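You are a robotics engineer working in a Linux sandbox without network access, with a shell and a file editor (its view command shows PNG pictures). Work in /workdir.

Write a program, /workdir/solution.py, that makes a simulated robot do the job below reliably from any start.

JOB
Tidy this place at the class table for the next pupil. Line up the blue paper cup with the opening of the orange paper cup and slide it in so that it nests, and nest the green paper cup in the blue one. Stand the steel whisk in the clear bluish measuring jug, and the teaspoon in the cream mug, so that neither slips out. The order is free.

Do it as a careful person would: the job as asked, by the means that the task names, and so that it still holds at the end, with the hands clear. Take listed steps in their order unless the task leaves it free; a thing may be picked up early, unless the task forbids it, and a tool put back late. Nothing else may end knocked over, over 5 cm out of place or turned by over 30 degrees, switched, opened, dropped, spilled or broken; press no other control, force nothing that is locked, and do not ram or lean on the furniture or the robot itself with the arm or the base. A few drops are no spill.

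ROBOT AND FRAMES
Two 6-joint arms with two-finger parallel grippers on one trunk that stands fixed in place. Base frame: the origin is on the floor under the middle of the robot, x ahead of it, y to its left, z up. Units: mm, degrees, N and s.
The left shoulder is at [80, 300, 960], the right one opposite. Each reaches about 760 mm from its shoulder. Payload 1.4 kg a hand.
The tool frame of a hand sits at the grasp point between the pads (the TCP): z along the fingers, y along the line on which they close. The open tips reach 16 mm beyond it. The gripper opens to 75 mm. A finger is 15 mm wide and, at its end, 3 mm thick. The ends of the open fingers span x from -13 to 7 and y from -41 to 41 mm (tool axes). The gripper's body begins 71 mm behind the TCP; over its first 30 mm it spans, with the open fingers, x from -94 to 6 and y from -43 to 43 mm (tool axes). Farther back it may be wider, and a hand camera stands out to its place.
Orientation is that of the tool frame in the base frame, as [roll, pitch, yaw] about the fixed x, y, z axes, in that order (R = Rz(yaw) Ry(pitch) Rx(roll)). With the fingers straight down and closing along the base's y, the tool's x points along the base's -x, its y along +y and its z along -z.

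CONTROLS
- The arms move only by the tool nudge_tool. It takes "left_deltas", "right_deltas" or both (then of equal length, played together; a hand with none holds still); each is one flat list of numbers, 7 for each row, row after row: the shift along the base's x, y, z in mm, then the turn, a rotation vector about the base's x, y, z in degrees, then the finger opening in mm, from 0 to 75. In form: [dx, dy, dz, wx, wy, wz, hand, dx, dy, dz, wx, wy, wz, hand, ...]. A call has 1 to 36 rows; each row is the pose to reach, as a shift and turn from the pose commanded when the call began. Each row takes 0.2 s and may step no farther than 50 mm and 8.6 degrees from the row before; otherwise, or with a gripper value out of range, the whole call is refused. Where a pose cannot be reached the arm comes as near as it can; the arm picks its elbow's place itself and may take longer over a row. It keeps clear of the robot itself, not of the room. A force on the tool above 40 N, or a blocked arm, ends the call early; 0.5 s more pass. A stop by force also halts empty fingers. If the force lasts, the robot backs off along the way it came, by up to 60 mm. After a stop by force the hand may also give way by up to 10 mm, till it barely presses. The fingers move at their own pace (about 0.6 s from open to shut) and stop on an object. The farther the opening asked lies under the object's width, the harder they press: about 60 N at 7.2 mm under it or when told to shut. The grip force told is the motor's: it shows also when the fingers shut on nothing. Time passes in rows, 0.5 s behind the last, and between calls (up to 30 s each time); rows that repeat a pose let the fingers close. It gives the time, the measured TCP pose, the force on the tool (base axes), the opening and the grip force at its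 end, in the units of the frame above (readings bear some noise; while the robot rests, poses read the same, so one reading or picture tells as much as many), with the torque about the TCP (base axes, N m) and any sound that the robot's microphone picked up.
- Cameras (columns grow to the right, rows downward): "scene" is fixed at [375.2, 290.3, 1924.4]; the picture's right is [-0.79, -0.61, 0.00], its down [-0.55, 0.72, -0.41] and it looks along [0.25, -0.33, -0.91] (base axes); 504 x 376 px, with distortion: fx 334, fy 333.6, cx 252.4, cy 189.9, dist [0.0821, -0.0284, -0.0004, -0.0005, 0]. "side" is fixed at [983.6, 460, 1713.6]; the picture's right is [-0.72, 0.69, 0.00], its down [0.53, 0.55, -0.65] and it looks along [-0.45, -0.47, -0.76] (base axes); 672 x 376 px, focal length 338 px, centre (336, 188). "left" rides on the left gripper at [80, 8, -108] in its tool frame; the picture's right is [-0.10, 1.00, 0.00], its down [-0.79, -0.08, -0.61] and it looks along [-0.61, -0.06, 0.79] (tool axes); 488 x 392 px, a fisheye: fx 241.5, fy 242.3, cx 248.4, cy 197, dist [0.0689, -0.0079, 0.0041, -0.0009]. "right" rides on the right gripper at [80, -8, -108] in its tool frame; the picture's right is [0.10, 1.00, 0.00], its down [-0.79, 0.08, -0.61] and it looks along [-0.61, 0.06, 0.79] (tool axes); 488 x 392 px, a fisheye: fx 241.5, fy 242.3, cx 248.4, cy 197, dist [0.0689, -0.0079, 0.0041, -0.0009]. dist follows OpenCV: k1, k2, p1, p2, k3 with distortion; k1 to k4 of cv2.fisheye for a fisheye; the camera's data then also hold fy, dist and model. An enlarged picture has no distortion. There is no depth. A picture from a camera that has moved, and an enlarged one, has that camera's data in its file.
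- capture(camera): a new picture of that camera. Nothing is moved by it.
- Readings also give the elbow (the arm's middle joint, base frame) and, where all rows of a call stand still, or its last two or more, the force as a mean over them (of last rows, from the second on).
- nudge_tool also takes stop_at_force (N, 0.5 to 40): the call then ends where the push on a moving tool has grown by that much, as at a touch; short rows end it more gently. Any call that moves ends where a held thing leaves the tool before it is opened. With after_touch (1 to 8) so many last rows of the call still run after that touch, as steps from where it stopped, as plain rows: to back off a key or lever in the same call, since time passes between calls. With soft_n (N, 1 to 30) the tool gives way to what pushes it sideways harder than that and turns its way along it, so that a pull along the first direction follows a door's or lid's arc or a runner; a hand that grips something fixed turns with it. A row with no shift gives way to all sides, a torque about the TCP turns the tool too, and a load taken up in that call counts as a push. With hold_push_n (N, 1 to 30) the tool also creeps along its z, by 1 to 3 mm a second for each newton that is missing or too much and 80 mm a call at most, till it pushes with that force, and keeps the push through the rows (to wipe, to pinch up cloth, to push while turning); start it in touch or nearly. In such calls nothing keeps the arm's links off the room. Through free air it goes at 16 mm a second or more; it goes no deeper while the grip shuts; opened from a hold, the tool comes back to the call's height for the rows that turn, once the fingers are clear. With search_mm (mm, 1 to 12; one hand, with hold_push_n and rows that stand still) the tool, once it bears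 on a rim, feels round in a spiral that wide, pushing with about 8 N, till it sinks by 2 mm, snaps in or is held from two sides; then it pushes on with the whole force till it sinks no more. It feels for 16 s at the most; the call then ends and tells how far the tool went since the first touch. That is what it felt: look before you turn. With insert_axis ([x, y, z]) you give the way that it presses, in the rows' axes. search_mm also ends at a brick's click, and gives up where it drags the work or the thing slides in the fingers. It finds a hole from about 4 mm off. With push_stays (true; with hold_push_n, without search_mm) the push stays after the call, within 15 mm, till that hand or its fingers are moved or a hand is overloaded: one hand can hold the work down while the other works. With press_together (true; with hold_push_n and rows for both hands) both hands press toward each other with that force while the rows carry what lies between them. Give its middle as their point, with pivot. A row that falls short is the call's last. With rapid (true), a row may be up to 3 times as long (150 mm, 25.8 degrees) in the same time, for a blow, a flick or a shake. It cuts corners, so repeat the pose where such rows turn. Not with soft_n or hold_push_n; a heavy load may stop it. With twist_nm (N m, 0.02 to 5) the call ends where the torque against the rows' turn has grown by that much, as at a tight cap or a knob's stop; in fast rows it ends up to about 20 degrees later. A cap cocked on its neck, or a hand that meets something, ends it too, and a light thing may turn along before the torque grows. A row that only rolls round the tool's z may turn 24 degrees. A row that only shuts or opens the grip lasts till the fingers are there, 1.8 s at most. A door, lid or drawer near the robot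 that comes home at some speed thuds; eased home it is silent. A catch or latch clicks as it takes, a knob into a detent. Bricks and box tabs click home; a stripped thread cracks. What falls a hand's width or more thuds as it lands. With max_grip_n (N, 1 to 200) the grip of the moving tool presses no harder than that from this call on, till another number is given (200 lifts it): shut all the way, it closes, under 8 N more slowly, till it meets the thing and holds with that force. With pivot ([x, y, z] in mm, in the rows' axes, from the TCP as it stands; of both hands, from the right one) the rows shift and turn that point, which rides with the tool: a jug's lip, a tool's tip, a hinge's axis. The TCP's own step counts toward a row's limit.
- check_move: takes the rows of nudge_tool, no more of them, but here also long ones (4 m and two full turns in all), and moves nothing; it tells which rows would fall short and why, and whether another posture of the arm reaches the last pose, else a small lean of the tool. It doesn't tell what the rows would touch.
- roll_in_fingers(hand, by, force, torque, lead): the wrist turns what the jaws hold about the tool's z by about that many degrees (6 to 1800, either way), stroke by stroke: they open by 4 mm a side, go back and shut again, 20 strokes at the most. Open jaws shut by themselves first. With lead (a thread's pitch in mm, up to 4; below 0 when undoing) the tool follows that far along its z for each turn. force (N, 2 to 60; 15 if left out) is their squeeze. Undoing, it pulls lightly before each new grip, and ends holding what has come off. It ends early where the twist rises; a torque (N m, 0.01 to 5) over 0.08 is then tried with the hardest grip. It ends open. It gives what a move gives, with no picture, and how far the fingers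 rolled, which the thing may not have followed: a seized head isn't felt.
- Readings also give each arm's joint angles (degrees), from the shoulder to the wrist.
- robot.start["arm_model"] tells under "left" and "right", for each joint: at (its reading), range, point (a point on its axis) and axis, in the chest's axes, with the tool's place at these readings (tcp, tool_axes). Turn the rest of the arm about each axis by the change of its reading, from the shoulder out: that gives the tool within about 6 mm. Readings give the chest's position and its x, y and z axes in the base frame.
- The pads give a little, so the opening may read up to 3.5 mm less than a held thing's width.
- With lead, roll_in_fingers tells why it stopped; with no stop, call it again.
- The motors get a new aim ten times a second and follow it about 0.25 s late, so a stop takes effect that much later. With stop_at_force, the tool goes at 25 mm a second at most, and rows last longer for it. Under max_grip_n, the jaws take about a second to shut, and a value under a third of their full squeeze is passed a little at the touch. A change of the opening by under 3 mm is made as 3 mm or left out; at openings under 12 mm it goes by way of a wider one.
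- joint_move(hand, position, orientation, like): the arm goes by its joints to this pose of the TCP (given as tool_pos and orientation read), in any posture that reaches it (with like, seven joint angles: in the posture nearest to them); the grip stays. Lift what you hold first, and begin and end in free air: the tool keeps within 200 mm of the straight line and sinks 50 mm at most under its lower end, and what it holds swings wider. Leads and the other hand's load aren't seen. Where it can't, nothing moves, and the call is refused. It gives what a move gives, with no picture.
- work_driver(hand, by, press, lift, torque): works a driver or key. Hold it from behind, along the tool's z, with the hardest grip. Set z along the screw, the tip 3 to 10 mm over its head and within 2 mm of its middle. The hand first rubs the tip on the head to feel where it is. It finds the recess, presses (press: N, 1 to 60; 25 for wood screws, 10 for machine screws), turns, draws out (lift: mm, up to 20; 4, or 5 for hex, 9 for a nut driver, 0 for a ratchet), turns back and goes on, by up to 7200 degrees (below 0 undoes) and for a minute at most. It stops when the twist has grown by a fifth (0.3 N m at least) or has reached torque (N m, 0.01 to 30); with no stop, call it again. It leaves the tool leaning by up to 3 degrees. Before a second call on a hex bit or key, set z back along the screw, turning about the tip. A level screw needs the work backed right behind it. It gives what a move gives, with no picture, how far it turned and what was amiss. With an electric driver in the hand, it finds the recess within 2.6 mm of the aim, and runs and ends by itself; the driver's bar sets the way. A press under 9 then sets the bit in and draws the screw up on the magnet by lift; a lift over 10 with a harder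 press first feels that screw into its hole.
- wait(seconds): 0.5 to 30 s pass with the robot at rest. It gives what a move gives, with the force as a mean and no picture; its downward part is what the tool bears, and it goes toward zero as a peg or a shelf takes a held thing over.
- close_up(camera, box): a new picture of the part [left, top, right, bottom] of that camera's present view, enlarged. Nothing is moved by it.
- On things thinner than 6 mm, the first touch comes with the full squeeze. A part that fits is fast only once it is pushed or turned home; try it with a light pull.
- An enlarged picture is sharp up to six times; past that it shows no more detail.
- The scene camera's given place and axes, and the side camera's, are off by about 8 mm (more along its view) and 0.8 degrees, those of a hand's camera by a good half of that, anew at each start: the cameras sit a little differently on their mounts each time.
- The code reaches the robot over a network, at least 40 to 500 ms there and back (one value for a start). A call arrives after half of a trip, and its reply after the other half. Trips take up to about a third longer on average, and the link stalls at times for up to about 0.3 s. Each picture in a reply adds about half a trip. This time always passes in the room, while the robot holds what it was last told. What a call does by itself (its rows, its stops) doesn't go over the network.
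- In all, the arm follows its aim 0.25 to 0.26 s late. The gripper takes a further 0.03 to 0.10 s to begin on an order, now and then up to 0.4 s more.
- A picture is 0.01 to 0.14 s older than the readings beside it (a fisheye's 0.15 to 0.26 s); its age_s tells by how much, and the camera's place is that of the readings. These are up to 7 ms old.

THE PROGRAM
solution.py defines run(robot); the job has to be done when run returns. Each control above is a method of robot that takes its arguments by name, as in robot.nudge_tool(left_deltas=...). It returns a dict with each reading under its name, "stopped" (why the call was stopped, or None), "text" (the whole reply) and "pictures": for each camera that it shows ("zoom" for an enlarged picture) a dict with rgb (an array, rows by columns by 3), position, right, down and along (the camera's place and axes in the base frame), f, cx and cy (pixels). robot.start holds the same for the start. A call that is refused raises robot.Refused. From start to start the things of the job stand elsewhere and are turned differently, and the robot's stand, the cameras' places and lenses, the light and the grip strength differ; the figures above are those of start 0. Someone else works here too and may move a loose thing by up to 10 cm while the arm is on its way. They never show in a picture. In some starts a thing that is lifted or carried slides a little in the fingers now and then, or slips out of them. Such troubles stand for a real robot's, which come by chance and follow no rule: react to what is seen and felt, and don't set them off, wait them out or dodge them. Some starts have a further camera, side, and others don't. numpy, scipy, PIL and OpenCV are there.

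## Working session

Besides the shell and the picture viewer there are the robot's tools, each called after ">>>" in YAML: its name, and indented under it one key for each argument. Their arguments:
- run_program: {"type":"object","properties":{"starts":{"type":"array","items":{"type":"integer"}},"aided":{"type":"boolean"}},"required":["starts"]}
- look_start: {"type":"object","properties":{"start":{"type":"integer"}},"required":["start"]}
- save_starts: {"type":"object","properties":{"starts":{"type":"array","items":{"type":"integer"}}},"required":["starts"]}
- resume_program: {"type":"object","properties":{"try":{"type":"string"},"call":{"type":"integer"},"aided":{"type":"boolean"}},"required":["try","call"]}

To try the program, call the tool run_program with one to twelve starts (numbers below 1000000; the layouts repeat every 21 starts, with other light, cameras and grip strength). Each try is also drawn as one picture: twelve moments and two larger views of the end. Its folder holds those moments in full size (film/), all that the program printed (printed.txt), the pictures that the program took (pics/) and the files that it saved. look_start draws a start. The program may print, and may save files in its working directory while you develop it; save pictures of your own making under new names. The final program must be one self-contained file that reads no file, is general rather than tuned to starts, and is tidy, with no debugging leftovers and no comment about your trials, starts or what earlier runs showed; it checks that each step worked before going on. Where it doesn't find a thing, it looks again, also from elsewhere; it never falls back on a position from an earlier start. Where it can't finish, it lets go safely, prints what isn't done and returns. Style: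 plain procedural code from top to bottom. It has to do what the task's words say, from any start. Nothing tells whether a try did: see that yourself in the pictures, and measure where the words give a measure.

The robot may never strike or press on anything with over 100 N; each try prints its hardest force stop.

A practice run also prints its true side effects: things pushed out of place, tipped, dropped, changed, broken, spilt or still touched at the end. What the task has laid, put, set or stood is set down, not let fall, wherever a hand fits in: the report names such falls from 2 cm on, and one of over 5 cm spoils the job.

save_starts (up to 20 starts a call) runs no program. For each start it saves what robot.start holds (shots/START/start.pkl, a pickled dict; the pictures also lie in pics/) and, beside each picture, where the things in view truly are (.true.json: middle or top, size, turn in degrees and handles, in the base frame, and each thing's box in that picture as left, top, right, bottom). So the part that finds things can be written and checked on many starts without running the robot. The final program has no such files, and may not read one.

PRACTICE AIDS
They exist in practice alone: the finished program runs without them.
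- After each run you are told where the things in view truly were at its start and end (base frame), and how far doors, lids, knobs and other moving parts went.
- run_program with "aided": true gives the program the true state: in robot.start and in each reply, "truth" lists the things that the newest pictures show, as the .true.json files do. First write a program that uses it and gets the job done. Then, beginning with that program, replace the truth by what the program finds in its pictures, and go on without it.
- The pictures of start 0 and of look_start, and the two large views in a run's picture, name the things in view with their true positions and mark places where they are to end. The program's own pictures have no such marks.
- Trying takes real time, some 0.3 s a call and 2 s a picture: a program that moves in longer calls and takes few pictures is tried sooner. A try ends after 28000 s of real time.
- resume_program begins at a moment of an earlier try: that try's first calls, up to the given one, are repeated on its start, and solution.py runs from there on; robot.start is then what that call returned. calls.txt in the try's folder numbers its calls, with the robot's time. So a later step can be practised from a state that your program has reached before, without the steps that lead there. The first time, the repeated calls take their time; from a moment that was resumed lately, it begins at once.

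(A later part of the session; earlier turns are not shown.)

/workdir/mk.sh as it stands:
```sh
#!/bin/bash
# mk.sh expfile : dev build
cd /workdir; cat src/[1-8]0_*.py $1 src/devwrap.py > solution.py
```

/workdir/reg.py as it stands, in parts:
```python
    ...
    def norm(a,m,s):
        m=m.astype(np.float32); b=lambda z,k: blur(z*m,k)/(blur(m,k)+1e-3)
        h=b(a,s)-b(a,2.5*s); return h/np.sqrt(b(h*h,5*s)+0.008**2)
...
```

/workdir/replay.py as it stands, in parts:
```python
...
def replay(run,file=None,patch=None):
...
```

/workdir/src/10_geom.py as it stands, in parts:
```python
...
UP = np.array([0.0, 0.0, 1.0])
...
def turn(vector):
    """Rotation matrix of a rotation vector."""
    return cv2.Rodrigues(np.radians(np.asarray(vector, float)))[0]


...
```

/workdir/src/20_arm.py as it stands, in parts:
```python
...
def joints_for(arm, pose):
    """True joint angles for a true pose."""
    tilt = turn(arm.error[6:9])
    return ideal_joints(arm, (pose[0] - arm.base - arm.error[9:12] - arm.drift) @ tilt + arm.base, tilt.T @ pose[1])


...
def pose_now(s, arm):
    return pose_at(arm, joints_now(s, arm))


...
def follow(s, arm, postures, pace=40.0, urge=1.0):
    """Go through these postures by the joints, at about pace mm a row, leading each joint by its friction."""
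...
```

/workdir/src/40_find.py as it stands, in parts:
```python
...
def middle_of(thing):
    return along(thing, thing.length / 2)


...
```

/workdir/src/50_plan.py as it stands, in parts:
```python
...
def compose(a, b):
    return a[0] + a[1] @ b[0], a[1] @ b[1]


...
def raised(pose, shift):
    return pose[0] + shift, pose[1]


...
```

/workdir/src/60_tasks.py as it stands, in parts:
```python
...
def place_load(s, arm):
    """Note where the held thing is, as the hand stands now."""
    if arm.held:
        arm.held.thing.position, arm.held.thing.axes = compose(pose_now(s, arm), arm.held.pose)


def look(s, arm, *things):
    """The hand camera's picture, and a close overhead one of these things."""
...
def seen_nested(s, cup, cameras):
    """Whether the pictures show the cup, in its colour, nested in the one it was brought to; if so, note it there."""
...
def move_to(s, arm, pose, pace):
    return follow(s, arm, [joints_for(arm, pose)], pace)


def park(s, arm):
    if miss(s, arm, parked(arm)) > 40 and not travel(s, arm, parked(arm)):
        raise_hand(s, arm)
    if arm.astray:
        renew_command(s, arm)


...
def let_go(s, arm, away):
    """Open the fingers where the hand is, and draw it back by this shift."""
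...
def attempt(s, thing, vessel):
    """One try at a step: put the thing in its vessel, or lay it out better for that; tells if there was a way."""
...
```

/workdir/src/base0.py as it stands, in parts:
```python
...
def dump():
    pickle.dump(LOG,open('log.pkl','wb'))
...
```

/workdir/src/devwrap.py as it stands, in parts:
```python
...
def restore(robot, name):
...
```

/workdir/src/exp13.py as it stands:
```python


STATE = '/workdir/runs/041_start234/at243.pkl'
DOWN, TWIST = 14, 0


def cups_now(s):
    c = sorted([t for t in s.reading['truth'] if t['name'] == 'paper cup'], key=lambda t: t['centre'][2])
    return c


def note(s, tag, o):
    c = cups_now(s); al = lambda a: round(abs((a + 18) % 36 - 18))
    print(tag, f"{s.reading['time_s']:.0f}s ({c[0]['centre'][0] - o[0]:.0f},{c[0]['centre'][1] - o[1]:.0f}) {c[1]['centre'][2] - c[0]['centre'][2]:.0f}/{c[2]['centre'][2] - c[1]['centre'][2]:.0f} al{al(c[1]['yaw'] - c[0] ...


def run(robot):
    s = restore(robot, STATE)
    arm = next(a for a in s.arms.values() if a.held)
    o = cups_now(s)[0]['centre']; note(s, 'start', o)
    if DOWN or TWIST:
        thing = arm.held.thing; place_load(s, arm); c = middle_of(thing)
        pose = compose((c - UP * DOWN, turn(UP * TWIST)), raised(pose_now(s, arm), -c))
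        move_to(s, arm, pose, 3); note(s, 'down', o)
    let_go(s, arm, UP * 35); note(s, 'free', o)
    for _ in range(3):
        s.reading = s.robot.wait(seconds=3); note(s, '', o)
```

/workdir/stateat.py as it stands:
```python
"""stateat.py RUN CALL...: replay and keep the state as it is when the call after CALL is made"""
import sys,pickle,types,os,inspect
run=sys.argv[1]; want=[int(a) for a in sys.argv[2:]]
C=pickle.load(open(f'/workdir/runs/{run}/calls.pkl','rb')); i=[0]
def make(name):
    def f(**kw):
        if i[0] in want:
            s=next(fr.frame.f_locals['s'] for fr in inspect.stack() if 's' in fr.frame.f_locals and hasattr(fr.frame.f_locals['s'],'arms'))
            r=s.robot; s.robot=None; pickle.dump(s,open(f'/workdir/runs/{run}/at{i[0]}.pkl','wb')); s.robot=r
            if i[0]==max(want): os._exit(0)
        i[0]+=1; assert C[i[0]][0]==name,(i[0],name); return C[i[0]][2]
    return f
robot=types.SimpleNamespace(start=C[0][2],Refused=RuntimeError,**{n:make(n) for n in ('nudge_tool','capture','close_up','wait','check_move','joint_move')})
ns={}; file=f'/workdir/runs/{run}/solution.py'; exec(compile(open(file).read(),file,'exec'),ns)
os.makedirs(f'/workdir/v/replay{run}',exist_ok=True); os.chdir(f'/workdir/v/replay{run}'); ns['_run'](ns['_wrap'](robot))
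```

>>> resume_program:
  try: "041_start234"
  call: 243
  aided: true

```text
start 234: the program ran to its end; ended at 354 s after 8 calls; force stops 0; side effects: none; picture: runs/044_start234/film.png
truly, at the start (base frame, mm): paper cup middle [398.0, 211.0, 902.0], turned -50.0 degrees; paper cup middle [641.0, 99.0, 902.0], turned -110.0 degrees; paper cup middle [776.0, 288.0, 902.0], turned -167.0 degrees; whisk middle [483.0, -260.0, 877.0], turned 75.0 degrees; measuring jug middle [696.0, -294.0, 924.0], turned 102.0 degrees; teaspoon middle [432.0, 59.0, 858.0], turned 137.0 degrees; mug middle [612.0, -29.0, 899.0], turned -16.0 degrees; lidded tub middle [660.0, 540.0, 884.0], turned -164.0 degrees; lidded tub lid middle [660.0, 540.0, 916.0], turned -164.0 degrees; baking mat middle [650.0, 553.0, 851.0], its own corners [[400.0, 898.0, 851.0], [400.0, 208.0, 851.0], [900.0, 208.0, 851.0], [900.0, 898.0, 851.0]], 100% lying open; baking mat middle [655.0, -155.0, 851.0], its own corners [[405.0, 185.0, 851.0], [405.0, -495.0, 851.0], [905.0, -495.0, 851.0], [905.0, 185.0, 851.0]], 100% lying open
truly, at the end (base frame, mm): paper cup middle [603.0, 109.0, 937.0], turned -62.0 degrees; paper cup middle [603.0, 109.0, 900.0], turned -112.0 degrees; paper cup middle [603.0, 109.0, 971.0], turned -178.0 degrees; whisk middle [666.0, -286.0, 977.0], turned -39.0 degrees; measuring jug middle [695.0, -293.0, 924.0], turned 101.0 degrees; teaspoon middle [612.0, -43.0, 925.0], turned 136.0 degrees; mug middle [612.0, -29.0, 899.0], turned -16.0 degrees; baking mat middle [655.0, -155.0, 851.0], its own corners [[406.0, 182.0, 851.0], [405.0, -495.0, 851.0], [905.0, -495.0, 851.0], [904.0, 185.0, 851.0]], 100% lying open; lidded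 tub lid middle [660.0, 540.0, 916.0], turned -164.0 degrees; lidded tub middle [660.0, 540.0, 884.0], turned -164.0 degrees
start 335s (0,0) 37/43 al15,8 | down 338s (1,-1) 36/34 al14,8 | free 343s (-11,3) 37/34 al14,8 |  346s (-26,7) 36/34 al13,7 |  350s (-38,11) 36/34 al14,8 |  354s (-41,12) 37/34 al14,8 |
```

```bash
cd /workdir && cat > walk7.py <<'EOF'
import pickle,numpy as np,sys
cache=pickle.load(open('v/walk.pkl','rb'))
for run in sys.argv[1:]:
    out=[]; last=None; o=None
    for i,n,t,fresh,c,tools,w in cache[run]:
        c=sorted(c,key=lambda x:x[2])
        if fresh and len(c)==3 and np.ptp([x[0] for x in c])<16 and np.ptp([x[1] for x in c])<16 and c[2][2]<1000:
            p=np.array(c[0][:3]); o=p if o is None else o
            d=min(np.linalg.norm(np.array(x)-p-[0,0,110]) for x in tools); h=min(x[2] for x in tools)-851
            out.append(f"{t:.0f}s d{d:.0f} h{h:.0f} ({p[0]-o[0]:.0f},{p[1]-o[1]:.0f},{p[2]-900:.0f})")
    print(run,'|'.join(out[:48]))
EOF
python walk7.py 020_start9 020_start19 020_start8 021_start36 041_start209 038_start125 041_start107 041_start123 024_start12; grep -o '"name": "baking mat".\{0,500\}' start0/pics/000_scene.true.json | head -2; python -c "
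import json;t=json.load(open('/workdir/shots/0/pics/000_scene.true.json'));t=t['things'] if isinstance(t,dict) else t
print([x for x in t if 'mat' in x['name']][0])"
```

```text
020_start9 211s d49 h193 (0,0,1)|213s d49 h192 (0,0,1)|216s d48 h191 (0,0,1)|217s d48 h191 (1,0,0)|219s d75 h224 (1,0,0)|220s d75 h225 (1,0,0)|226s d636 h296 (1,0,0)|227s d635 h296 (1,0,0)|243s d170 h99 (1,0,0)|244s d169 h99 (1,0,0)|248s d183 h52 (1,0,0)|249s d183 h52 (1,0,0)|252s d200 h24 (1,0,2)|254s d200 h21 (-1,-1,1)|256s d178 h51 (-5,-3,1)|258s d177 h51 (-7,-4,2)|261s d142 h142 (-7,-4,2)|264s d197 h296 (-7,-4,2)|268s d177 h220 (-7,-4,2)|269s d177 h220 (-7,-4,2)|272s d170 h217 (-7,-4,2)|274s d168 h212 (-7,-4,2)|275s d167 h213 (-7,-4,2)|276s d169 h218 (-7,-4,2)|280s d156 h127 (-7,-4,2)|281s d156 h127 (-7,-4,2)|284s d156 h128 (-7,-4,2)|286s d155 h127 (-9,-6,2)|288s d118 h129 (-17,-5,2)|290s d118 h129 (-17,-5,2)|296s d152 h276 (-20,-7,2)|301s d617 h296 (-22,-8,2)|302s d628 h296 (-22,-8,2)|315s d407 h161 (-22,-8,2)|317s d294 h99 (-22,-8,2)|319s d294 h98 (-22,-8,2)|322s d311 h48 (-22,-8,2)|323s d311 h48 (-22,-8,2)|326s d322 h20 (-22,-8,2)|328s d317 h20 (-27,-10,2)|331s d302 h47 (-32,-11,2)|332s d301 h47 (-33,-12,2)|336s d281 h195 (-33,-12,2)|340s d362 h300 (-33,-12,2)|342s d371 h300 (-33,-12,2)|344s d301 h300 (-33,-12,2)|345s d301 h300 (-33,-12,2)|347s d301 h300 (-33,-12,2)
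020_start19 386s d33 h166 (0,0,2)|387s d33 h166 (0,0,2)|389s d33 h165 (0,0,2)|391s d33 h165 (-1,0,0)|392s d51 h199 (-1,0,0)|394s d51 h199 (-1,0,0)|396s d104 h240 (-1,0,0)|400s d574 h297 (-1,0,0)|421s d294 h124 (-1,0,0)|423s d212 h84 (-1,0,0)|424s d213 h84 (-1,0,0)|427s d206 h45 (-1,0,0)|428s d206 h45 (-1,0,0)|430s d211 h20 (-1,0,2)|432s d215 h20 (-13,3,2)|434s d203 h45 (-19,4,3)|435s d203 h45 (-22,4,2)|438s d172 h131 (-27,4,2)|440s d198 h48 (-29,4,2)|442s d214 h20 (-31,5,2)|444s d212 h20 (-32,5,2)|445s d213 h21 (-27,6,2)|447s d213 h56 (-21,6,2)|448s d198 h98 (-19,6,2)|453s d565 h279 (-9,6,2)|454s d565 h298 (-9,6,2)|487s d224 h118 (-9,6,2)|488s d186 h95 (-9,6,2)|490s d186 h95 (-9,6,2)|492s d201 h48 (-9,6,2)|493s d201 h48 (-9,6,2)|495s d213 h21 (-8,6,2)|497s d218 h19 (-4,8,1)|499s d206 h46 (1,9,1)|501s d207 h46 (4,9,1)|503s d193 h84 (7,10,2)|506s d187 h46 (7,10,2)|508s d205 h19 (8,10,2)|509s d206 h20 (10,10,2)|510s d201 h21 (8,8,2)|512s d177 h59 (3,9,2)|517s d569 h240 (2,9,1)|520s d569 h299 (2,9,1)|537s d363 h180 (2,9,1)|540s d165 h94 (2,9,1)|541s d165 h94 (2,9,1)|544s d183 h49 (2,9,1)|545s d184 h49 (2,9,1)
020_start8 214s d33 h168 (0,0,2)|215s d33 h168 (0,0,2)|218s d34 h169 (1,0,2)|220s d34 h166 (1,1,1)|222s d51 h200 (1,0,2)|223s d51 h200 (1,0,2)|229s d607 h295 (1,0,2)|230s d651 h295 (1,0,2)|256s d233 h77 (1,0,2)|257s d241 h73 (1,0,2)|259s d241 h73 (1,0,2)|262s d243 h38 (1,0,2)|263s d243 h38 (1,0,2)|266s d248 h18 (1,0,2)|268s d247 h19 (1,1,2)|271s d234 h44 (0,1,2)|272s d235 h44 (1,2,2)|276s d224 h87 (1,2,2)|278s d241 h48 (1,2,2)|280s d252 h23 (1,2,2)|281s d252 h23 (1,2,2)|283s d252 h23 (1,2,2)|285s d226 h49 (1,3,3)|287s d197 h199 (1,3,2)|292s d557 h290 (1,3,3)|294s d648 h295 (1,3,4)|312s d281 h109 (1,3,2)|313s d258 h90 (1,3,2)|314s d258 h90 (1,3,2)|318s d257 h47 (1,3,2)|319s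 d257 h47 (1,3,2)|322s d263 h20 (1,3,2)|324s d263 h20 (1,3,2)|327s d251 h46 (1,3,2)|328s d251 h46 (1,3,2)|331s d226 h140 (1,3,2)|336s d233 h296 (1,3,2)|338s d266 h296 (1,3,2)|340s d162 h217 (1,3,2)|342s d162 h217 (1,3,2)|346s d147 h211 (1,3,2)|348s d146 h212 (1,3,2)|349s d148 h214 (1,3,2)|353s d143 h125 (1,3,2)|354s d143 h125 (1,3,2)|358s d143 h124 (1,3,2)|360s d143 h124 (1,3,2)|362s d153 h124 (1,3,2)
021_start36 320s d49 h187 (0,0,2)|321s d49 h187 (0,0,2)|352s d46 h183 (1,2,2)|353s d46 h183 (1,2,2)|356s d46 h185 (-1,4,2)|357s d43 h185 (-1,8,2)|359s d65 h219 (-1,15,2)|360s d63 h219 (-1,20,2)|365s d631 h302 (-4,31,0)|367s d668 h298 (-4,31,0)|379s d139 h171 (-4,31,0)|380s d139 h171 (-4,31,0)|384s d355 h168 (-4,31,0)|385s d355 h168 (-4,31,0)|390s d170 h167 (-4,31,0)|391s d170 h167 (-4,31,0)|395s d341 h170 (-4,31,0)|396s d341 h170 (-4,31,0)|400s d200 h169 (-4,31,0)|401s d200 h169 (-4,31,0)|407s d669 h299 (-4,31,0)|408s d669 h299 (-4,31,0)
041_start209 400s d51 h189 (0,0,2)|401s d51 h189 (0,0,2)|404s d48 h186 (-1,0,2)|405s d50 h187 (-1,1,2)|406s d72 h220 (-2,1,2)|408s d73 h221 (-2,1,1)|410s d127 h262 (-2,1,2)|414s d622 h297 (-2,1,2)
038_start125 474s d54 h191 (0,0,2)|476s d54 h192 (0,0,2)|479s d52 h189 (1,0,2)|481s d51 h189 (0,0,2)|482s d74 h222 (0,1,1)|484s d74 h222 (0,1,1)|490s d608 h297 (0,1,1)|491s d618 h295 (0,1,1)
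041_start107 388s d41 h173 (0,0,2)|389s d40 h172 (1,0,2)|391s d39 h170 (2,1,2)|392s d39 h170 (3,2,0)|394s d49 h191 (3,2,0)|395s d48 h189 (3,2,0)|400s d648 h301 (3,2,0)|401s d688 h296 (3,2,0)
041_start123 408s d30 h165 (0,0,2)|409s d30 h165 (0,0,2)|412s d30 h165 (0,0,2)|413s d31 h165 (-1,2,1)|415s d47 h195 (-4,4,2)|416s d47 h195 (-4,4,2)|418s d82 h237 (-4,4,2)|423s d590 h298 (-4,4,2)|424s d590 h298 (-4,4,2)
024_start12 464s d41 h182 (0,0,2)|465s d41 h182 (0,0,2)|470s d42 h183 (0,0,2)|471s d40 h182 (-1,2,2)|473s d64 h216 (0,5,1)|474s d63 h216 (0,6,1)|480s d622 h296 (0,6,1)|481s d622 h296 (0,6,1)
{'name': 'baking mat', 'centre': [650.0, 553.0, 851.0], 'corners': [[400.0, 208.0, 851.0], [900.0, 208.0, 851.0], [900.0, 898.0, 851.0], [400.0, 898.0, 851.0]], 'top_z': 851.0, 'own_corners': [[400.0, 898.0, 851.0], [400.0, 208.0, 851.0], [900.0, 208.0, 851.0], [900.0, 898.0, 851.0]], 'lies_open': 1.0, 'box': [-10, 214, 262, 386]}grep: start0/pics/000_scene.true.json: No such file or directory
```

```bash
cd /workdir && sed -i 's/^DOWN, TWIST = .*/DOWN, TWIST = 0, -11/; s/for _ in range(3):/for _ in range(1):/' src/exp13.py && ./mk.sh src/exp13.py
```

```text
(no output)
```

>>> resume_program:
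  try: "041_start234"
  call: 243
  aided: true

```text
start 234: the program ran to its end; ended at 348 s after 6 calls; force stops 0; side effects: none; picture: runs/045_start234/film.png
truly, at the start (base frame, mm): paper cup middle [398.0, 211.0, 902.0], turned -50.0 degrees; paper cup middle [641.0, 99.0, 902.0], turned -110.0 degrees; paper cup middle [776.0, 288.0, 902.0], turned -167.0 degrees; whisk middle [483.0, -260.0, 877.0], turned 75.0 degrees; measuring jug middle [696.0, -294.0, 924.0], turned 102.0 degrees; teaspoon middle [432.0, 59.0, 858.0], turned 137.0 degrees; mug middle [612.0, -29.0, 899.0], turned -16.0 degrees; lidded tub middle [660.0, 540.0, 884.0], turned -164.0 degrees; lidded tub lid middle [660.0, 540.0, 916.0], turned -164.0 degrees; baking mat middle [650.0, 553.0, 851.0], its own corners [[400.0, 898.0, 851.0], [400.0, 208.0, 851.0], [900.0, 208.0, 851.0], [900.0, 898.0, 851.0]], 100% lying open; baking mat middle [655.0, -155.0, 851.0], its own corners [[405.0, 185.0, 851.0], [405.0, -495.0, 851.0], [905.0, -495.0, 851.0], [905.0, 185.0, 851.0]], 100% lying open
truly, at the end (base frame, mm): paper cup middle [617.0, 103.0, 938.0], turned -62.0 degrees; paper cup middle [617.0, 103.0, 902.0], turned -112.0 degrees; paper cup middle [617.0, 103.0, 975.0], turned 176.0 degrees; whisk middle [666.0, -286.0, 977.0], turned -39.0 degrees; measuring jug middle [695.0, -293.0, 924.0], turned 101.0 degrees; teaspoon middle [612.0, -43.0, 925.0], turned 136.0 degrees; mug middle [612.0, -29.0, 899.0], turned -16.0 degrees; baking mat middle [655.0, -155.0, 851.0], its own corners [[406.0, 182.0, 851.0], [405.0, -495.0, 851.0], [905.0, -495.0, 851.0], [904.0, 185.0, 851.0]], 100% lying open; lidded tub lid middle [660.0, 540.0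, 916.0], turned -164.0 degrees
start 335s (0,0) 37/43 al15,8 | down 340s (-1,0) 37/41 al15,15 | free 344s (-14,3) 36/37 al15,14 |  348s (-27,6) 36/37 al14,14 |
```

```bash
cd /workdir && cat > src/exp13.py <<'EOF'


STATE = '/workdir/runs/041_start234/at243.pkl'


def cups_now(s):
    return sorted([t for t in s.reading['truth'] if t['name'] == 'paper cup'], key=lambda t: t['centre'][2])


def note(s, tag, o):
    c = cups_now(s); p = np.array([t['centre'] for t in c])
    print(tag, f"{s.reading['time_s']:.0f}s ({p[0, 0] - o[0]:.0f},{p[0, 1] - o[1]:.0f},{p[0, 2]:.0f}) {p[1, 2] - p[0, 2]:.0f}/{p[2, 2] - p[1, 2]:.0f} off{(p[2] - p[1])[:2]} t{c[0]['tilt']}{c[2]['tilt']}", end=' | ')


def run(robot):
    s = restore(robot, STATE)
    arm = next(a for a in s.arms.values() if a.held)
    o = cups_now(s)[0]['centre']; note(s, 'start', o)
    move_to(s, arm, raised(pose_now(s, arm), UP * 14), 5); note(s, 'up', o)
    s.reading = s.robot.wait(seconds=2); note(s, '', o)
    let_go(s, arm, UP * 35); note(s, 'free', o)
    s.reading = s.robot.wait(seconds=2); note(s, '', o)
EOF
./mk.sh src/exp13.py; cat > walk8.py <<'EOF'
import pickle,numpy as np,sys
cache=pickle.load(open('v/walk.pkl','rb'))
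for run,rows in cache.items():
    seq=[]
    for i,n,t,fresh,c,tools,w in rows:
        c=sorted(c,key=lambda x:x[2])
        if len(c)==3 and np.ptp([x[0] for x in c])<30 and np.ptp([x[1] for x in c])<30 and c[2][2]<1080 and fresh:
            p=np.array(c[0][:3]); d=[np.linalg.norm(np.array(x)-p-[0,0,110]) for x in tools]; k=int(np.argmin(d))
            seq.append((i,t,c,d[k],w[k]))
    k=next((j for j,x in enumerate(seq) if x[4]>15),None)
    if k and k+2<len(seq):
        al=lambda a:round(abs((a+18)%36-18))
        c=seq[k][2]; j=max(j for j in range(k) if seq[j][2][2][2]>1020 or j==0); o=np.array(seq[j][2][0][:2])
        print(run[1:].replace('start',''),f"al{al(c[1][3]-c[0][3])},{al(c[2][3]-c[1][3])}",' '.join(('*' if x is seq[k] else '')+f"{x[2][0][0]-o[0]:.0f},{x[2][0][1]-o[1]:.0f},z{x[2][0][2]-900:.0f},t{x[2][0][4]}" for x in seq[max(j,k-4):k+4]))
EOF
python walk8.py
```

```text
10_0 al5,3 0,0,z1,t0 0,0,z1,t0 -1,0,z1,t1 -1,0,z1,t1 *0,0,z0,t0 0,0,z0,t0 0,0,z0,t0 0,0,z0,t0
17_1 al9,15 0,0,z1,t0 0,0,z1,t0 0,0,z1,t0 0,0,z1,t0 *0,0,z0,t0 -2,0,z3,t3 -2,0,z3,t3 -2,0,z3,t3
17_5 al12,10 0,0,z1,t0 1,-1,z1,t1 1,-1,z1,t1 2,-1,z3,t2 *4,0,z2,t0 1,3,z1,t0 1,3,z1,t0 1,3,z1,t0
20_12 al13,15 0,0,z1,t0 0,0,z1,t0 0,0,z1,t0 0,0,z1,t0 *0,0,z0,t0 0,0,z0,t0 0,0,z0,t0 0,0,z0,t0
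20_19 al7,9 0,0,z2,t0 1,-1,z2,t1 1,-1,z2,t1 1,-1,z2,t1 *0,-1,z0,t0 0,-1,z0,t0 0,-1,z0,t0 0,-1,z0,t0
20_4 al0,8 0,0,z2,t0 0,0,z2,t0 0,0,z2,t0 0,0,z2,t0 *0,-1,z2,t0 0,0,z2,t0 1,-1,z2,t0 1,-1,z0,t0
20_8 al8,13 0,0,z2,t0 -1,-2,z2,t1 -1,-2,z2,t1 0,-2,z2,t1 *0,-1,z1,t0 0,-2,z2,t0 0,-2,z2,t0 0,-2,z2,t0
20_9 al9,3 0,0,z1,t0 -1,0,z1,t1 -1,0,z1,t1 -1,0,z1,t1 *0,0,z0,t0 0,0,z0,t0 0,0,z0,t0 0,0,z0,t0
21_12 al0,3 0,0,z2,t0 0,1,z2,t1 0,1,z2,t1 0,2,z2,t1 *1,0,z2,t0 0,-2,z2,t0 -1,-3,z2,t0 0,-3,z0,t0
21_16 al10,13 0,0,z2,t0 -3,0,z3,t3 -2,0,z3,t3 -2,0,z3,t4 *2,0,z0,t0 2,0,z2,t1 3,0,z1,t0 3,0,z2,t0
21_24 al15,9 0,0,z2,t0 0,0,z2,t0 0,0,z2,t0 0,0,z2,t0 *-5,-2,z2,t0 -11,-2,z2,t0 -16,-2,z2,t0 -21,-1,z0,t0
21_36 al18,0 0,0,z2,t0 1,2,z2,t1 1,2,z2,t1 -1,4,z2,t1 *-1,8,z2,t0 -1,15,z2,t0 -1,20,z2,t0 -4,31,z0,t0
24_12 al14,18 0,0,z2,t0 1,0,z2,t1 1,0,z2,t1 1,0,z2,t1 *0,2,z2,t0 1,5,z1,t0 1,6,z1,t0 1,6,z1,t0
24_16 al9,4 0,0,z2,t0 0,0,z2,t0 0,0,z2,t0 0,0,z2,t0 *-3,-1,z2,t0 -9,-3,z2,t0 -12,-4,z2,t0 -26,-7,z1,t0
24_23 al10,14 0,0,z2,t0 0,0,z2,t0 0,0,z2,t0 0,0,z2,t0 *2,1,z1,t0 1,2,z2,t0 1,3,z2,t1 1,3,z2,t1
24_40 al9,13 0,0,z2,t0 -1,-1,z2,t1 -1,-1,z2,t1 -1,-1,z2,t1 *0,0,z1,t0 0,-1,z0,t0 0,-1,z0,t0 0,-1,z0,t0
31_104 al18,10 0,0,z2,t0 0,-1,z2,t0 0,-1,z2,t0 -2,-1,z2,t1 *-2,-4,z1,t0 -3,-7,z2,t0 -4,-10,z2,t0 -5,-20,z0,t0
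38_122 al9,0 0,0,z2,t0 0,1,z2,t0 0,1,z2,t0 0,1,z2,t0 *0,1,z0,t0 0,1,z0,t0 0,1,z0,t0 0,1,z0,t0
38_123 al13,2 0,0,z2,t0 -2,1,z2,t1 -2,1,z2,t1 -2,1,z2,t1 *-3,3,z2,t0 -8,7,z2,t0 -12,11,z2,t0 -18,16,z2,t0
38_124 al6,4 0,0,z2,t0 0,0,z2,t0 0,0,z2,t0 0,0,z2,t0 *-1,0,z0,t0 -1,0,z0,t0 -1,0,z0,t0 -1,0,z0,t0
38_125 al17,10 0,0,z2,t0 -1,2,z2,t0 -1,2,z2,t0 0,2,z2,t1 *-1,2,z2,t0 -1,3,z1,t0 -1,3,z1,t0 -1,3,z1,t0
41_107 al0,1 0,0,z2,t0 7,-4,z2,t0 8,-4,z2,t1 9,-3,z2,t2 *10,-2,z0,t0 10,-2,z0,t0 10,-2,z0,t0 10,-2,z0,t0
41_123 al8,4 0,0,z2,t0 -2,0,z2,t1 -2,0,z2,t1 -2,0,z2,t1 *-3,2,z1,t0 -6,4,z2,t0 -6,4,z2,t0 -6,4,z2,t0
41_209 al17,7 0,0,z2,t0 0,1,z2,t0 0,1,z2,t0 -1,1,z2,t0 *-1,2,z2,t0 -2,2,z2,t0 -2,2,z1,t0 -2,2,z2,t0
41_212 al11,9 0,0,z2,t0 6,-3,z2,t1 6,-3,z2,t1 7,-3,z2,t1 *13,-4,z2,t0 19,-5,z2,t0 22,-6,z2,t0 30,-7,z1,t0
41_234 al15,6 0,0,z2,t0 -1,-1,z2,t0 -1,-1,z2,t0 -1,-1,z2,t0 *-6,1,z1,t0 -13,3,z2,t0 -18,5,z2,t0 -34,9,z2,t0
```

>>> resume_program:
  try: "041_start234"
  call: 243
  aided: true

```text
start 234: the program ran to its end; ended at 347 s after 7 calls; force stops 0; side effects: none; picture: runs/046_start234/film.png
truly, at the start (base frame, mm): paper cup middle [398.0, 211.0, 902.0], turned -50.0 degrees; paper cup middle [641.0, 99.0, 902.0], turned -110.0 degrees; paper cup middle [776.0, 288.0, 902.0], turned -167.0 degrees; whisk middle [483.0, -260.0, 877.0], turned 75.0 degrees; measuring jug middle [696.0, -294.0, 924.0], turned 102.0 degrees; teaspoon middle [432.0, 59.0, 858.0], turned 137.0 degrees; mug middle [612.0, -29.0, 899.0], turned -16.0 degrees; lidded tub middle [660.0, 540.0, 884.0], turned -164.0 degrees; lidded tub lid middle [660.0, 540.0, 916.0], turned -164.0 degrees; baking mat middle [650.0, 553.0, 851.0], its own corners [[400.0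, 898.0, 851.0], [400.0, 208.0, 851.0], [900.0, 208.0, 851.0], [900.0, 898.0, 851.0]], 100% lying open; baking mat middle [655.0, -155.0, 851.0], its own corners [[405.0, 185.0, 851.0], [405.0, -495.0, 851.0], [905.0, -495.0, 851.0], [905.0, 185.0, 851.0]], 100% lying open
truly, at the end (base frame, mm): paper cup middle [622.0, 104.0, 938.0], turned -58.0 degrees; paper cup middle [622.0, 104.0, 901.0], turned -109.0 degrees; paper cup middle [622.0, 104.0, 972.0], turned -173.0 degrees; whisk middle [666.0, -286.0, 977.0], turned -39.0 degrees; measuring jug middle [695.0, -293.0, 924.0], turned 101.0 degrees; teaspoon middle [612.0, -43.0, 925.0], turned 136.0 degrees; mug middle [612.0, -29.0, 899.0], turned -16.0 degrees; baking mat middle [655.0, -155.0, 851.0], its own corners [[406.0, 182.0, 851.0], [405.0, -495.0, 851.0], [905.0, -495.0, 851.0], [904.0, 185.0, 851.0]], 100% lying open; lidded tub lid middle [660.0, 540.0, 916.0], turned -164.0 degrees
start 335s (0,0,902) 37/43 off[ 0. -1.] t01 | up 338s (0,0,902) 37/56 off[ 0. -1.] t01 |  340s (0,0,902) 37/56 off[ 0. -1.] t01 | free 345s (-12,4,902) 37/33 off[0. 0.] t00 |  347s (-21,7,901) 37/34 off[0. 0.] t00 |
```

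```bash
cd /workdir && export OMP_NUM_THREADS=1 && python stateat.py 041_start234 96 && cat > src/exp13.py <<'EOF'


STATE = '/workdir/runs/041_start234/at96.pkl'


def note(s, tag):
    c = sorted([t for t in s.reading['truth'] if t['name'] == 'paper cup' and np.hypot(t['centre'][0] - 641, t['centre'][1] - 99) < 70], key=lambda t: t['centre'][2])
    print(tag, f"{s.reading['time_s']:.0f}s", [(*np.array(t['centre'], int).tolist(), int(t['yaw'])) for t in c])
    return c


def run(robot):
    s = restore(robot, STATE)
    arm = next(a for a in s.arms.values() if a.held); thing = arm.held.thing
    c = note(s, 'start'); twist = -((c[1]['yaw'] - c[0]['yaw'] + 18) % 36 - 18)
    place_load(s, arm); m = middle_of(thing); pose = pose_now(s, arm)
    follow(s, arm, [joints_for(arm, compose((m + UP * up, turn(UP * twist * k)), raised(pose, -m))) for up, k in ((8, 0), (8, 0.5), (8, 1), (2, 1))], 8)
    note(s, f'twisted {twist}')
    let_go(s, arm, UP * 35)
    seen_nested(s, thing, look(s, arm, thing, s.things['orange cup'])); note(s, 'free')
    park(s, arm)
    attempt(s, s.things['green cup'], thing); note(s, 'green')
    s.reading = s.robot.wait(seconds=2); note(s, '')
EOF
./mk.sh src/exp13.py
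```

```text
(no output)
```

>>> resume_program:
  try: "041_start234"
  call: 96
  aided: true

```text
start 234: the program ran to its end; ended at 222 s after 52 calls; force stops 0; side effects: none; picture: runs/047_start234/film.png
truly, at the start (base frame, mm): paper cup middle [398.0, 211.0, 902.0], turned -50.0 degrees; paper cup middle [641.0, 99.0, 902.0], turned -110.0 degrees; paper cup middle [776.0, 288.0, 902.0], turned -167.0 degrees; whisk middle [483.0, -260.0, 877.0], turned 75.0 degrees; measuring jug middle [696.0, -294.0, 924.0], turned 102.0 degrees; teaspoon middle [432.0, 59.0, 858.0], turned 137.0 degrees; mug middle [612.0, -29.0, 899.0], turned -16.0 degrees; lidded tub middle [660.0, 540.0, 884.0], turned -164.0 degrees; lidded tub lid middle [660.0, 540.0, 916.0], turned -164.0 degrees; baking mat middle [650.0, 553.0, 851.0], its own corners [[400.0, 898.0, 851.0], [400.0, 208.0, 851.0], [900.0, 208.0, 851.0], [900.0, 898.0, 851.0]], 100% lying open; baking mat middle [655.0, -155.0, 851.0], its own corners [[405.0, 185.0, 851.0], [405.0, -495.0, 851.0], [905.0, -495.0, 851.0], [905.0, 185.0, 851.0]], 100% lying open
truly, at the end (base frame, mm): paper cup middle [640.0, 99.0, 934.0], turned -74.0 degrees; paper cup middle [641.0, 99.0, 900.0], turned -110.0 degrees; paper cup middle [640.0, 99.0, 968.0], turned -173.0 degrees; whisk middle [483.0, -260.0, 877.0], turned 75.0 degrees; measuring jug middle [696.0, -294.0, 924.0], turned 102.0 degrees; teaspoon middle [432.0, 59.0, 858.0], turned 137.0 degrees; mug middle [612.0, -29.0, 899.0], turned -16.0 degrees
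start 149s [(641, 99, 902, -110), (641, 100, 944, -59)]
twisted -15.0 152s [(641, 99, 902, -110), (640, 98, 948, -74)]
free 157s [(641, 99, 901, -110), (640, 99, 934, -74)]
green 219s [(641, 99, 900, -110), (640, 99, 934, -74), (640, 99, 968, -173)]
 222s [(641, 99, 900, -110), (640, 99, 934, -74), (640, 99, 968, -173)]
```

```bash
cd /workdir && cat > src/exp13.py <<'EOF'


STATE = '/workdir/runs/041_start234/at96.pkl'


def note(s, tag):
    c = sorted([t for t in s.reading['truth'] if t['name'] == 'paper cup' and np.hypot(t['centre'][0] - 641, t['centre'][1] - 99) < 70], key=lambda t: t['centre'][2])
    print(tag, f"{s.reading['time_s']:.0f}s", [(*np.array(t['centre'], int).tolist(), int(t['yaw']), t['tilt']) for t in c], round(s.reading['left_ft_force'][2], 1))
    return c


def run(robot):
    s = restore(robot, STATE)
    arm = next(a for a in s.arms.values() if a.held); thing = arm.held.thing
    note(s, 'start')
    place_load(s, arm); m = middle_of(thing); pose = pose_now(s, arm)
    for down, twist in ((8, 0), (8, 6), (8, 12), (8, 18), (8, 9), (8, 0), (8, -9), (8, -18)):
        follow(s, arm, [joints_for(arm, compose((m - UP * down, turn(UP * twist)), raised(pose, -m)))], 8)
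        note(s, f'{down} {twist}')
    let_go(s, arm, UP * 35); note(s, 'free')
EOF
./mk.sh src/exp13.py
```

```text
(no output)
```

>>> resume_program:
  try: "041_start234"
  call: 96
  aided: true

```text
start 234: the program ran to its end; ended at 168 s after 12 calls; force stops 0; side effects: none; picture: runs/048_start234/film.png
truly, at the start (base frame, mm): paper cup middle [398.0, 211.0, 902.0], turned -50.0 degrees; paper cup middle [641.0, 99.0, 902.0], turned -110.0 degrees; paper cup middle [776.0, 288.0, 902.0], turned -167.0 degrees; whisk middle [483.0, -260.0, 877.0], turned 75.0 degrees; measuring jug middle [696.0, -294.0, 924.0], turned 102.0 degrees; teaspoon middle [432.0, 59.0, 858.0], turned 137.0 degrees; mug middle [612.0, -29.0, 899.0], turned -16.0 degrees; lidded tub middle [660.0, 540.0, 884.0], turned -164.0 degrees; lidded tub lid middle [660.0, 540.0, 916.0], turned -164.0 degrees; baking mat middle [650.0, 553.0, 851.0], its own corners [[400.0, 898.0, 851.0], [400.0, 208.0, 851.0], [900.0, 208.0, 851.0], [900.0, 898.0, 851.0]], 100% lying open; baking mat middle [655.0, -155.0, 851.0], its own corners [[405.0, 185.0, 851.0], [405.0, -495.0, 851.0], [905.0, -495.0, 851.0], [905.0, 185.0, 851.0]], 100% lying open
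truly, at the end (base frame, mm): paper cup middle [639.0, 97.0, 938.0], turned -75.0 degrees; paper cup middle [639.0, 97.0, 902.0], turned -125.0 degrees; paper cup middle [776.0, 288.0, 902.0], turned -167.0 degrees; whisk middle [482.0, -259.0, 877.0], turned 76.0 degrees; measuring jug middle [696.0, -294.0, 924.0], turned 102.0 degrees; teaspoon middle [432.0, 59.0, 858.0], turned 137.0 degrees; mug middle [612.0, -29.0, 899.0], turned -16.0 degrees; baking mat middle [655.0, -155.0, 851.0], its own corners [[405.0, 185.0, 851.0], [405.0, -495.0, 851.0], [905.0, -495.0, 851.0], [905.0, 185.0, 851.0]], 100% lying open; lidded tub lid middle [660.0, 540.0, 916.0], turned -164.0 degrees; lidded tub middle [660.0, 540.0, 884.0], turned -164.0 degrees
start 149s [(641, 99, 902, -110, 0), (641, 100, 944, -59, 1)] 1.6
8 0 150s [(645, 98, 902, -110, 2), (644, 99, 939, -59, 2)] 1.1
8 6 152s [(645, 98, 902, -104, 2), (644, 99, 939, -53, 2)] 0.2
8 12 154s [(645, 101, 901, -97, 2), (644, 101, 938, -47, 2)] 0.4
8 18 156s [(643, 98, 902, -92, 1), (643, 99, 939, -41, 2)] -0.7
8 9 158s [(642, 94, 902, -101, 2), (641, 95, 939, -50, 2)] 2.1
8 0 160s [(640, 95, 902, -110, 1), (640, 96, 939, -60, 2)] 1.4
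8 -9 161s [(640, 96, 902, -118, 1), (640, 96, 939, -68, 1)] -0.8
8 -18 163s [(639, 97, 902, -127, 1), (639, 98, 939, -77, 1)] 1.2
free 168s [(639, 97, 902, -125, 0), (639, 97, 938, -75, 0)] -3.8
```

```bash
cd /workdir && cat enest2.py; cat mklooks.py; ls v/looks | wc -l; ls runs/041_start234/look08*
```

```text
from elooks import *
log=lambda *a: None
last={}
def show(s,tag,cup,cams,nested): last.update(sh=middle_of(cup)-nested[0]-UP*50,L=round(likeness(cup,cams),2),a=round(angle_between(cup.axes[:,2],UP)),lead=round(colour_lead(s, cup, colour_shares(cup, cams[:1], 69, 78)),2))
res={}
for f in sorted(glob.glob('runs/02[14]*/samples.pkl')):
    for c,tag,n,cams,tr in pickle.load(open(f,'rb')):
        if tag!='inside': continue
        e=[float(v) for v in tr[2:tr.index(']')].split()]
        if np.hypot(*e[:2])>15 or abs(e[2])>8: continue
        edges=[edge_field(x['rgb']) for x in cams]
        for r,az,neg in [(0,0,0)]+[(r,az,0) for r in (10,18,25) for az in (30,150,270)]+[(0,0,1)]*(n=='blue cup'):
            things=copy.deepcopy(cams[0]['things']); s=SimpleNamespace(things=things)
            for t in things.values(): t.profile=PROFILES[t.kind]; t.length=t.profile[-1,0]
            cs=[dict(x,things=things,edges=ed,arm=SimpleNamespace(drift=np.zeros(3))) if i==0 else dict(x,things=things,edges=ed) for i,(x,ed) in enumerate(zip(cams,edges))]
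            cup=things[n]; v=cup.bound_for; d=(middle_of(cup)-middle_of(v))*[1,1,0]+heading(az)*r
            for m in stack(s,v): m.position=m.position+d
            if neg: cup.inside=v; cup.seen=True; v=cup; cup=things['green cup']; cup.bound_for=v; cup.seen=False
            ok=seen_nested(s,cup,cs); (ok or neg or r>18) or print(f[5:16],n,r,az,last)
for k,v in res.items(): print(k,sum(v),len(v))
"""mklooks.py RUN...: compact two-camera looks with starts and truth -> v/looks/RUN.pkl"""
import sys,pickle,os,copy,numpy as np
os.makedirs('v/looks',exist_ok=True)
for run in sys.argv[1:]:
    S=pickle.load(open(f'runs/{run}/samples.pkl','rb')); C=pickle.load(open(f'runs/{run}/calls.pkl','rb'))
    out=[]; last={}; inhand={}; gauge=[]
    for c,tag,n,cams,tr in S:
        th=cams[0]['things'][n]
        truth=next((r['truth'] for _,_,r in C[c:c-9:-1] if r.get('truth')),None)
        truth=sum([r.get('truth') or [] for _,_,r in C[c:c-3:-1]],[])
        if len(cams)==2 and cams[0].get('model')=='fisheye':
            cam=cams[0]; start=last.get(n)
            if tag.startswith('held'):
                if n in inhand and inhand[n][0]: start=(cam['position']+cam['axes']@inhand[n][1],cam['axes']@inhand[n][2])
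                elif start is not None:
                    start=None
                inhand[n]=(True,(th.position-cam['position'])@cam['axes'],cam['axes'].T@th.axes)
            else: inhand.pop(n,None)
            out.append(dict(run=run,call=c,tag=tag,name=n,cams=cams,start=start,truth=truth,old=tr))
        elif tag=='located' and th.kind=='cup' and tr.endswith('t0/0'):
            gauge.append([float(v) for v in tr[2:tr.index(']')].split()])
        last[n]=(th.position,th.axes)
    g=np.median(gauge,0)
    for o in out: o['gauge']=g
    pickle.dump(out,open(f'v/looks/{run}.pkl','wb')); print(run,len(out),g)
14
runs/041_start234/look08_inside.jpg
```

View /workdir/runs/041_start234/look08_inside.jpg

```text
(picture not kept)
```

```bash
cd /workdir && cat samples.py; ls runs/*/samples.pkl | tr '\n' ' '; df -h /workdir | tail -1
```

```text
"""samples.py RUN: replay and keep every presence test (thing, cameras, distance from the truth) in RUN/samples.pkl"""
import sys,copy,pickle,numpy as np
from replay import replay
out=[]
def patch(ns):
    def show(s,tag,thing,cameras,before):
        things=copy.deepcopy(s.things); name=next(n for n,t in s.things.items() if t is thing)
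        cams=[{k:v for k,v in dict(c,things=things).items() if k!='edges'} for c in cameras]
        out.append((len(ns['CALLS'])-1,tag,name,cams,ns['true_of'](thing)))
    ns['show']=show
replay(sys.argv[1],patch=patch)
pickle.dump(out,open(f'runs/{sys.argv[1]}/samples.pkl','wb')); print(len(out))
runs/017_start1/samples.pkl runs/017_start5/samples.pkl runs/020_start12/samples.pkl runs/020_start19/samples.pkl runs/020_start2/samples.pkl runs/020_start4/samples.pkl runs/020_start8/samples.pkl runs/020_start9/samples.pkl runs/021_start12/samples.pkl runs/021_start16/samples.pkl runs/021_start23/samples.pkl runs/021_start24/samples.pkl runs/021_start36/samples.pkl runs/021_start40/samples.pkl runs/024_start12/samples.pkl runs/024_start16/samples.pkl runs/024_start23/samples.pkl runs/024_start40/samples.pkl /dev/vda        252G   12G   70G  15% /
```

```bash
cd /workdir && export OMP_NUM_THREADS=1 && cat replay.py | head -30; cat > mkseat.py <<'EOF'
"""mkseat.py RUN...: keep the looks just after a cup's release, with the truth -> v/seat/RUN.pkl"""
import sys,copy,pickle,os,numpy as np
from replay import replay
os.makedirs('/workdir/v/seat',exist_ok=True)
class Done(BaseException): pass
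for run in sys.argv[1:]:
    os.chdir('/workdir'); out=[]
    if os.path.exists(f'runs/{run}/samples.pkl'):
        S=[x for x in pickle.load(open(f'runs/{run}/samples.pkl','rb')) if x[1]=='inside']
    else:
        S=[]
        def patch(ns):
            def show(s,tag,thing,cameras,before):
                if tag!='inside': return
                things=copy.deepcopy(s.things); name=next(n for n,t in s.things.items() if t is thing)
                S.append((len(ns['CALLS'])-1,tag,name,[{k:v for k,v in dict(c,things=things).items() if k!='edges'} for c in cameras],''))
                if len(S)==2: raise Done
            ns['show']=show
        try: replay(run,patch=patch)
        except Done: pass
    os.chdir('/workdir'); C=pickle.load(open(f'runs/{run}/calls.pkl','rb'))
    for c,tag,name,cams,_ in S:
        out.append((run,c,name,cams,[t for t in C[c][2].get('truth') or [] if t['name']=='paper cup']))
    pickle.dump(out,open(f'v/seat/{run}.pkl','wb')); print(run,len(out),flush=True)
EOF
(python mkseat.py 021_start12 021_start16 021_start23 021_start24 021_start36 021_start40 024_start12 024_start16 024_start23 024_start40 041_start107 041_start123 041_start209 038_start122 > v/o1.txt 2>&1 & python mkseat.py 041_start212 041_start234 038_start124 038_start125 038_start123 > v/o2.txt 2>&1; wait); cat v/o1.txt v/o2.txt | tr '\n' ' '
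```

```text
"""replay.py RUN [file]: run the try's own solution.py (or another file) against its recorded replies; post-mortem in `ns`."""
import pickle,sys,os,types
class End(Exception): pass
def replay(run,file=None,patch=None):
    C=pickle.load(open(f'/workdir/runs/{run}/calls.pkl','rb')); i=[0]
    def make(name):
        def f(**kw):
            i[0]+=1
            if i[0]>=len(C) or C[i[0]][0]!=name: raise End(f'call {i[0]} {name} vs {C[i[0]][0] if i[0]<len(C) else None}')
            return C[i[0]][2]
        return f
    robot=types.SimpleNamespace(start=C[0][2],Refused=RuntimeError,**{n:make(n) for n in ('nudge_tool','capture','close_up','wait','check_move','joint_move')})
    ns={}; file=file or f'/workdir/runs/{run}/solution.py'
    exec(compile(open(file).read(),file,'exec'),ns)
    if patch: patch(ns)
    os.makedirs('/workdir/v/replay',exist_ok=True); os.chdir('/workdir/v/replay')
    frames=[]
    try: ns['_run'](ns['_wrap'](robot))
    except Exception as e:
        print('ended:',repr(e)); tb=e.__traceback__
        while tb: frames.append((tb.tb_frame.f_code.co_name,tb.tb_frame.f_locals)); tb=tb.tb_next
    os.chdir('/workdir')
    return ns,dict(frames)
if __name__=='__main__': replay(*sys.argv[1:])
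Still running in the background as job /tmp/bash_jobs.1000/921fe6681e7a (pid 11496).
```

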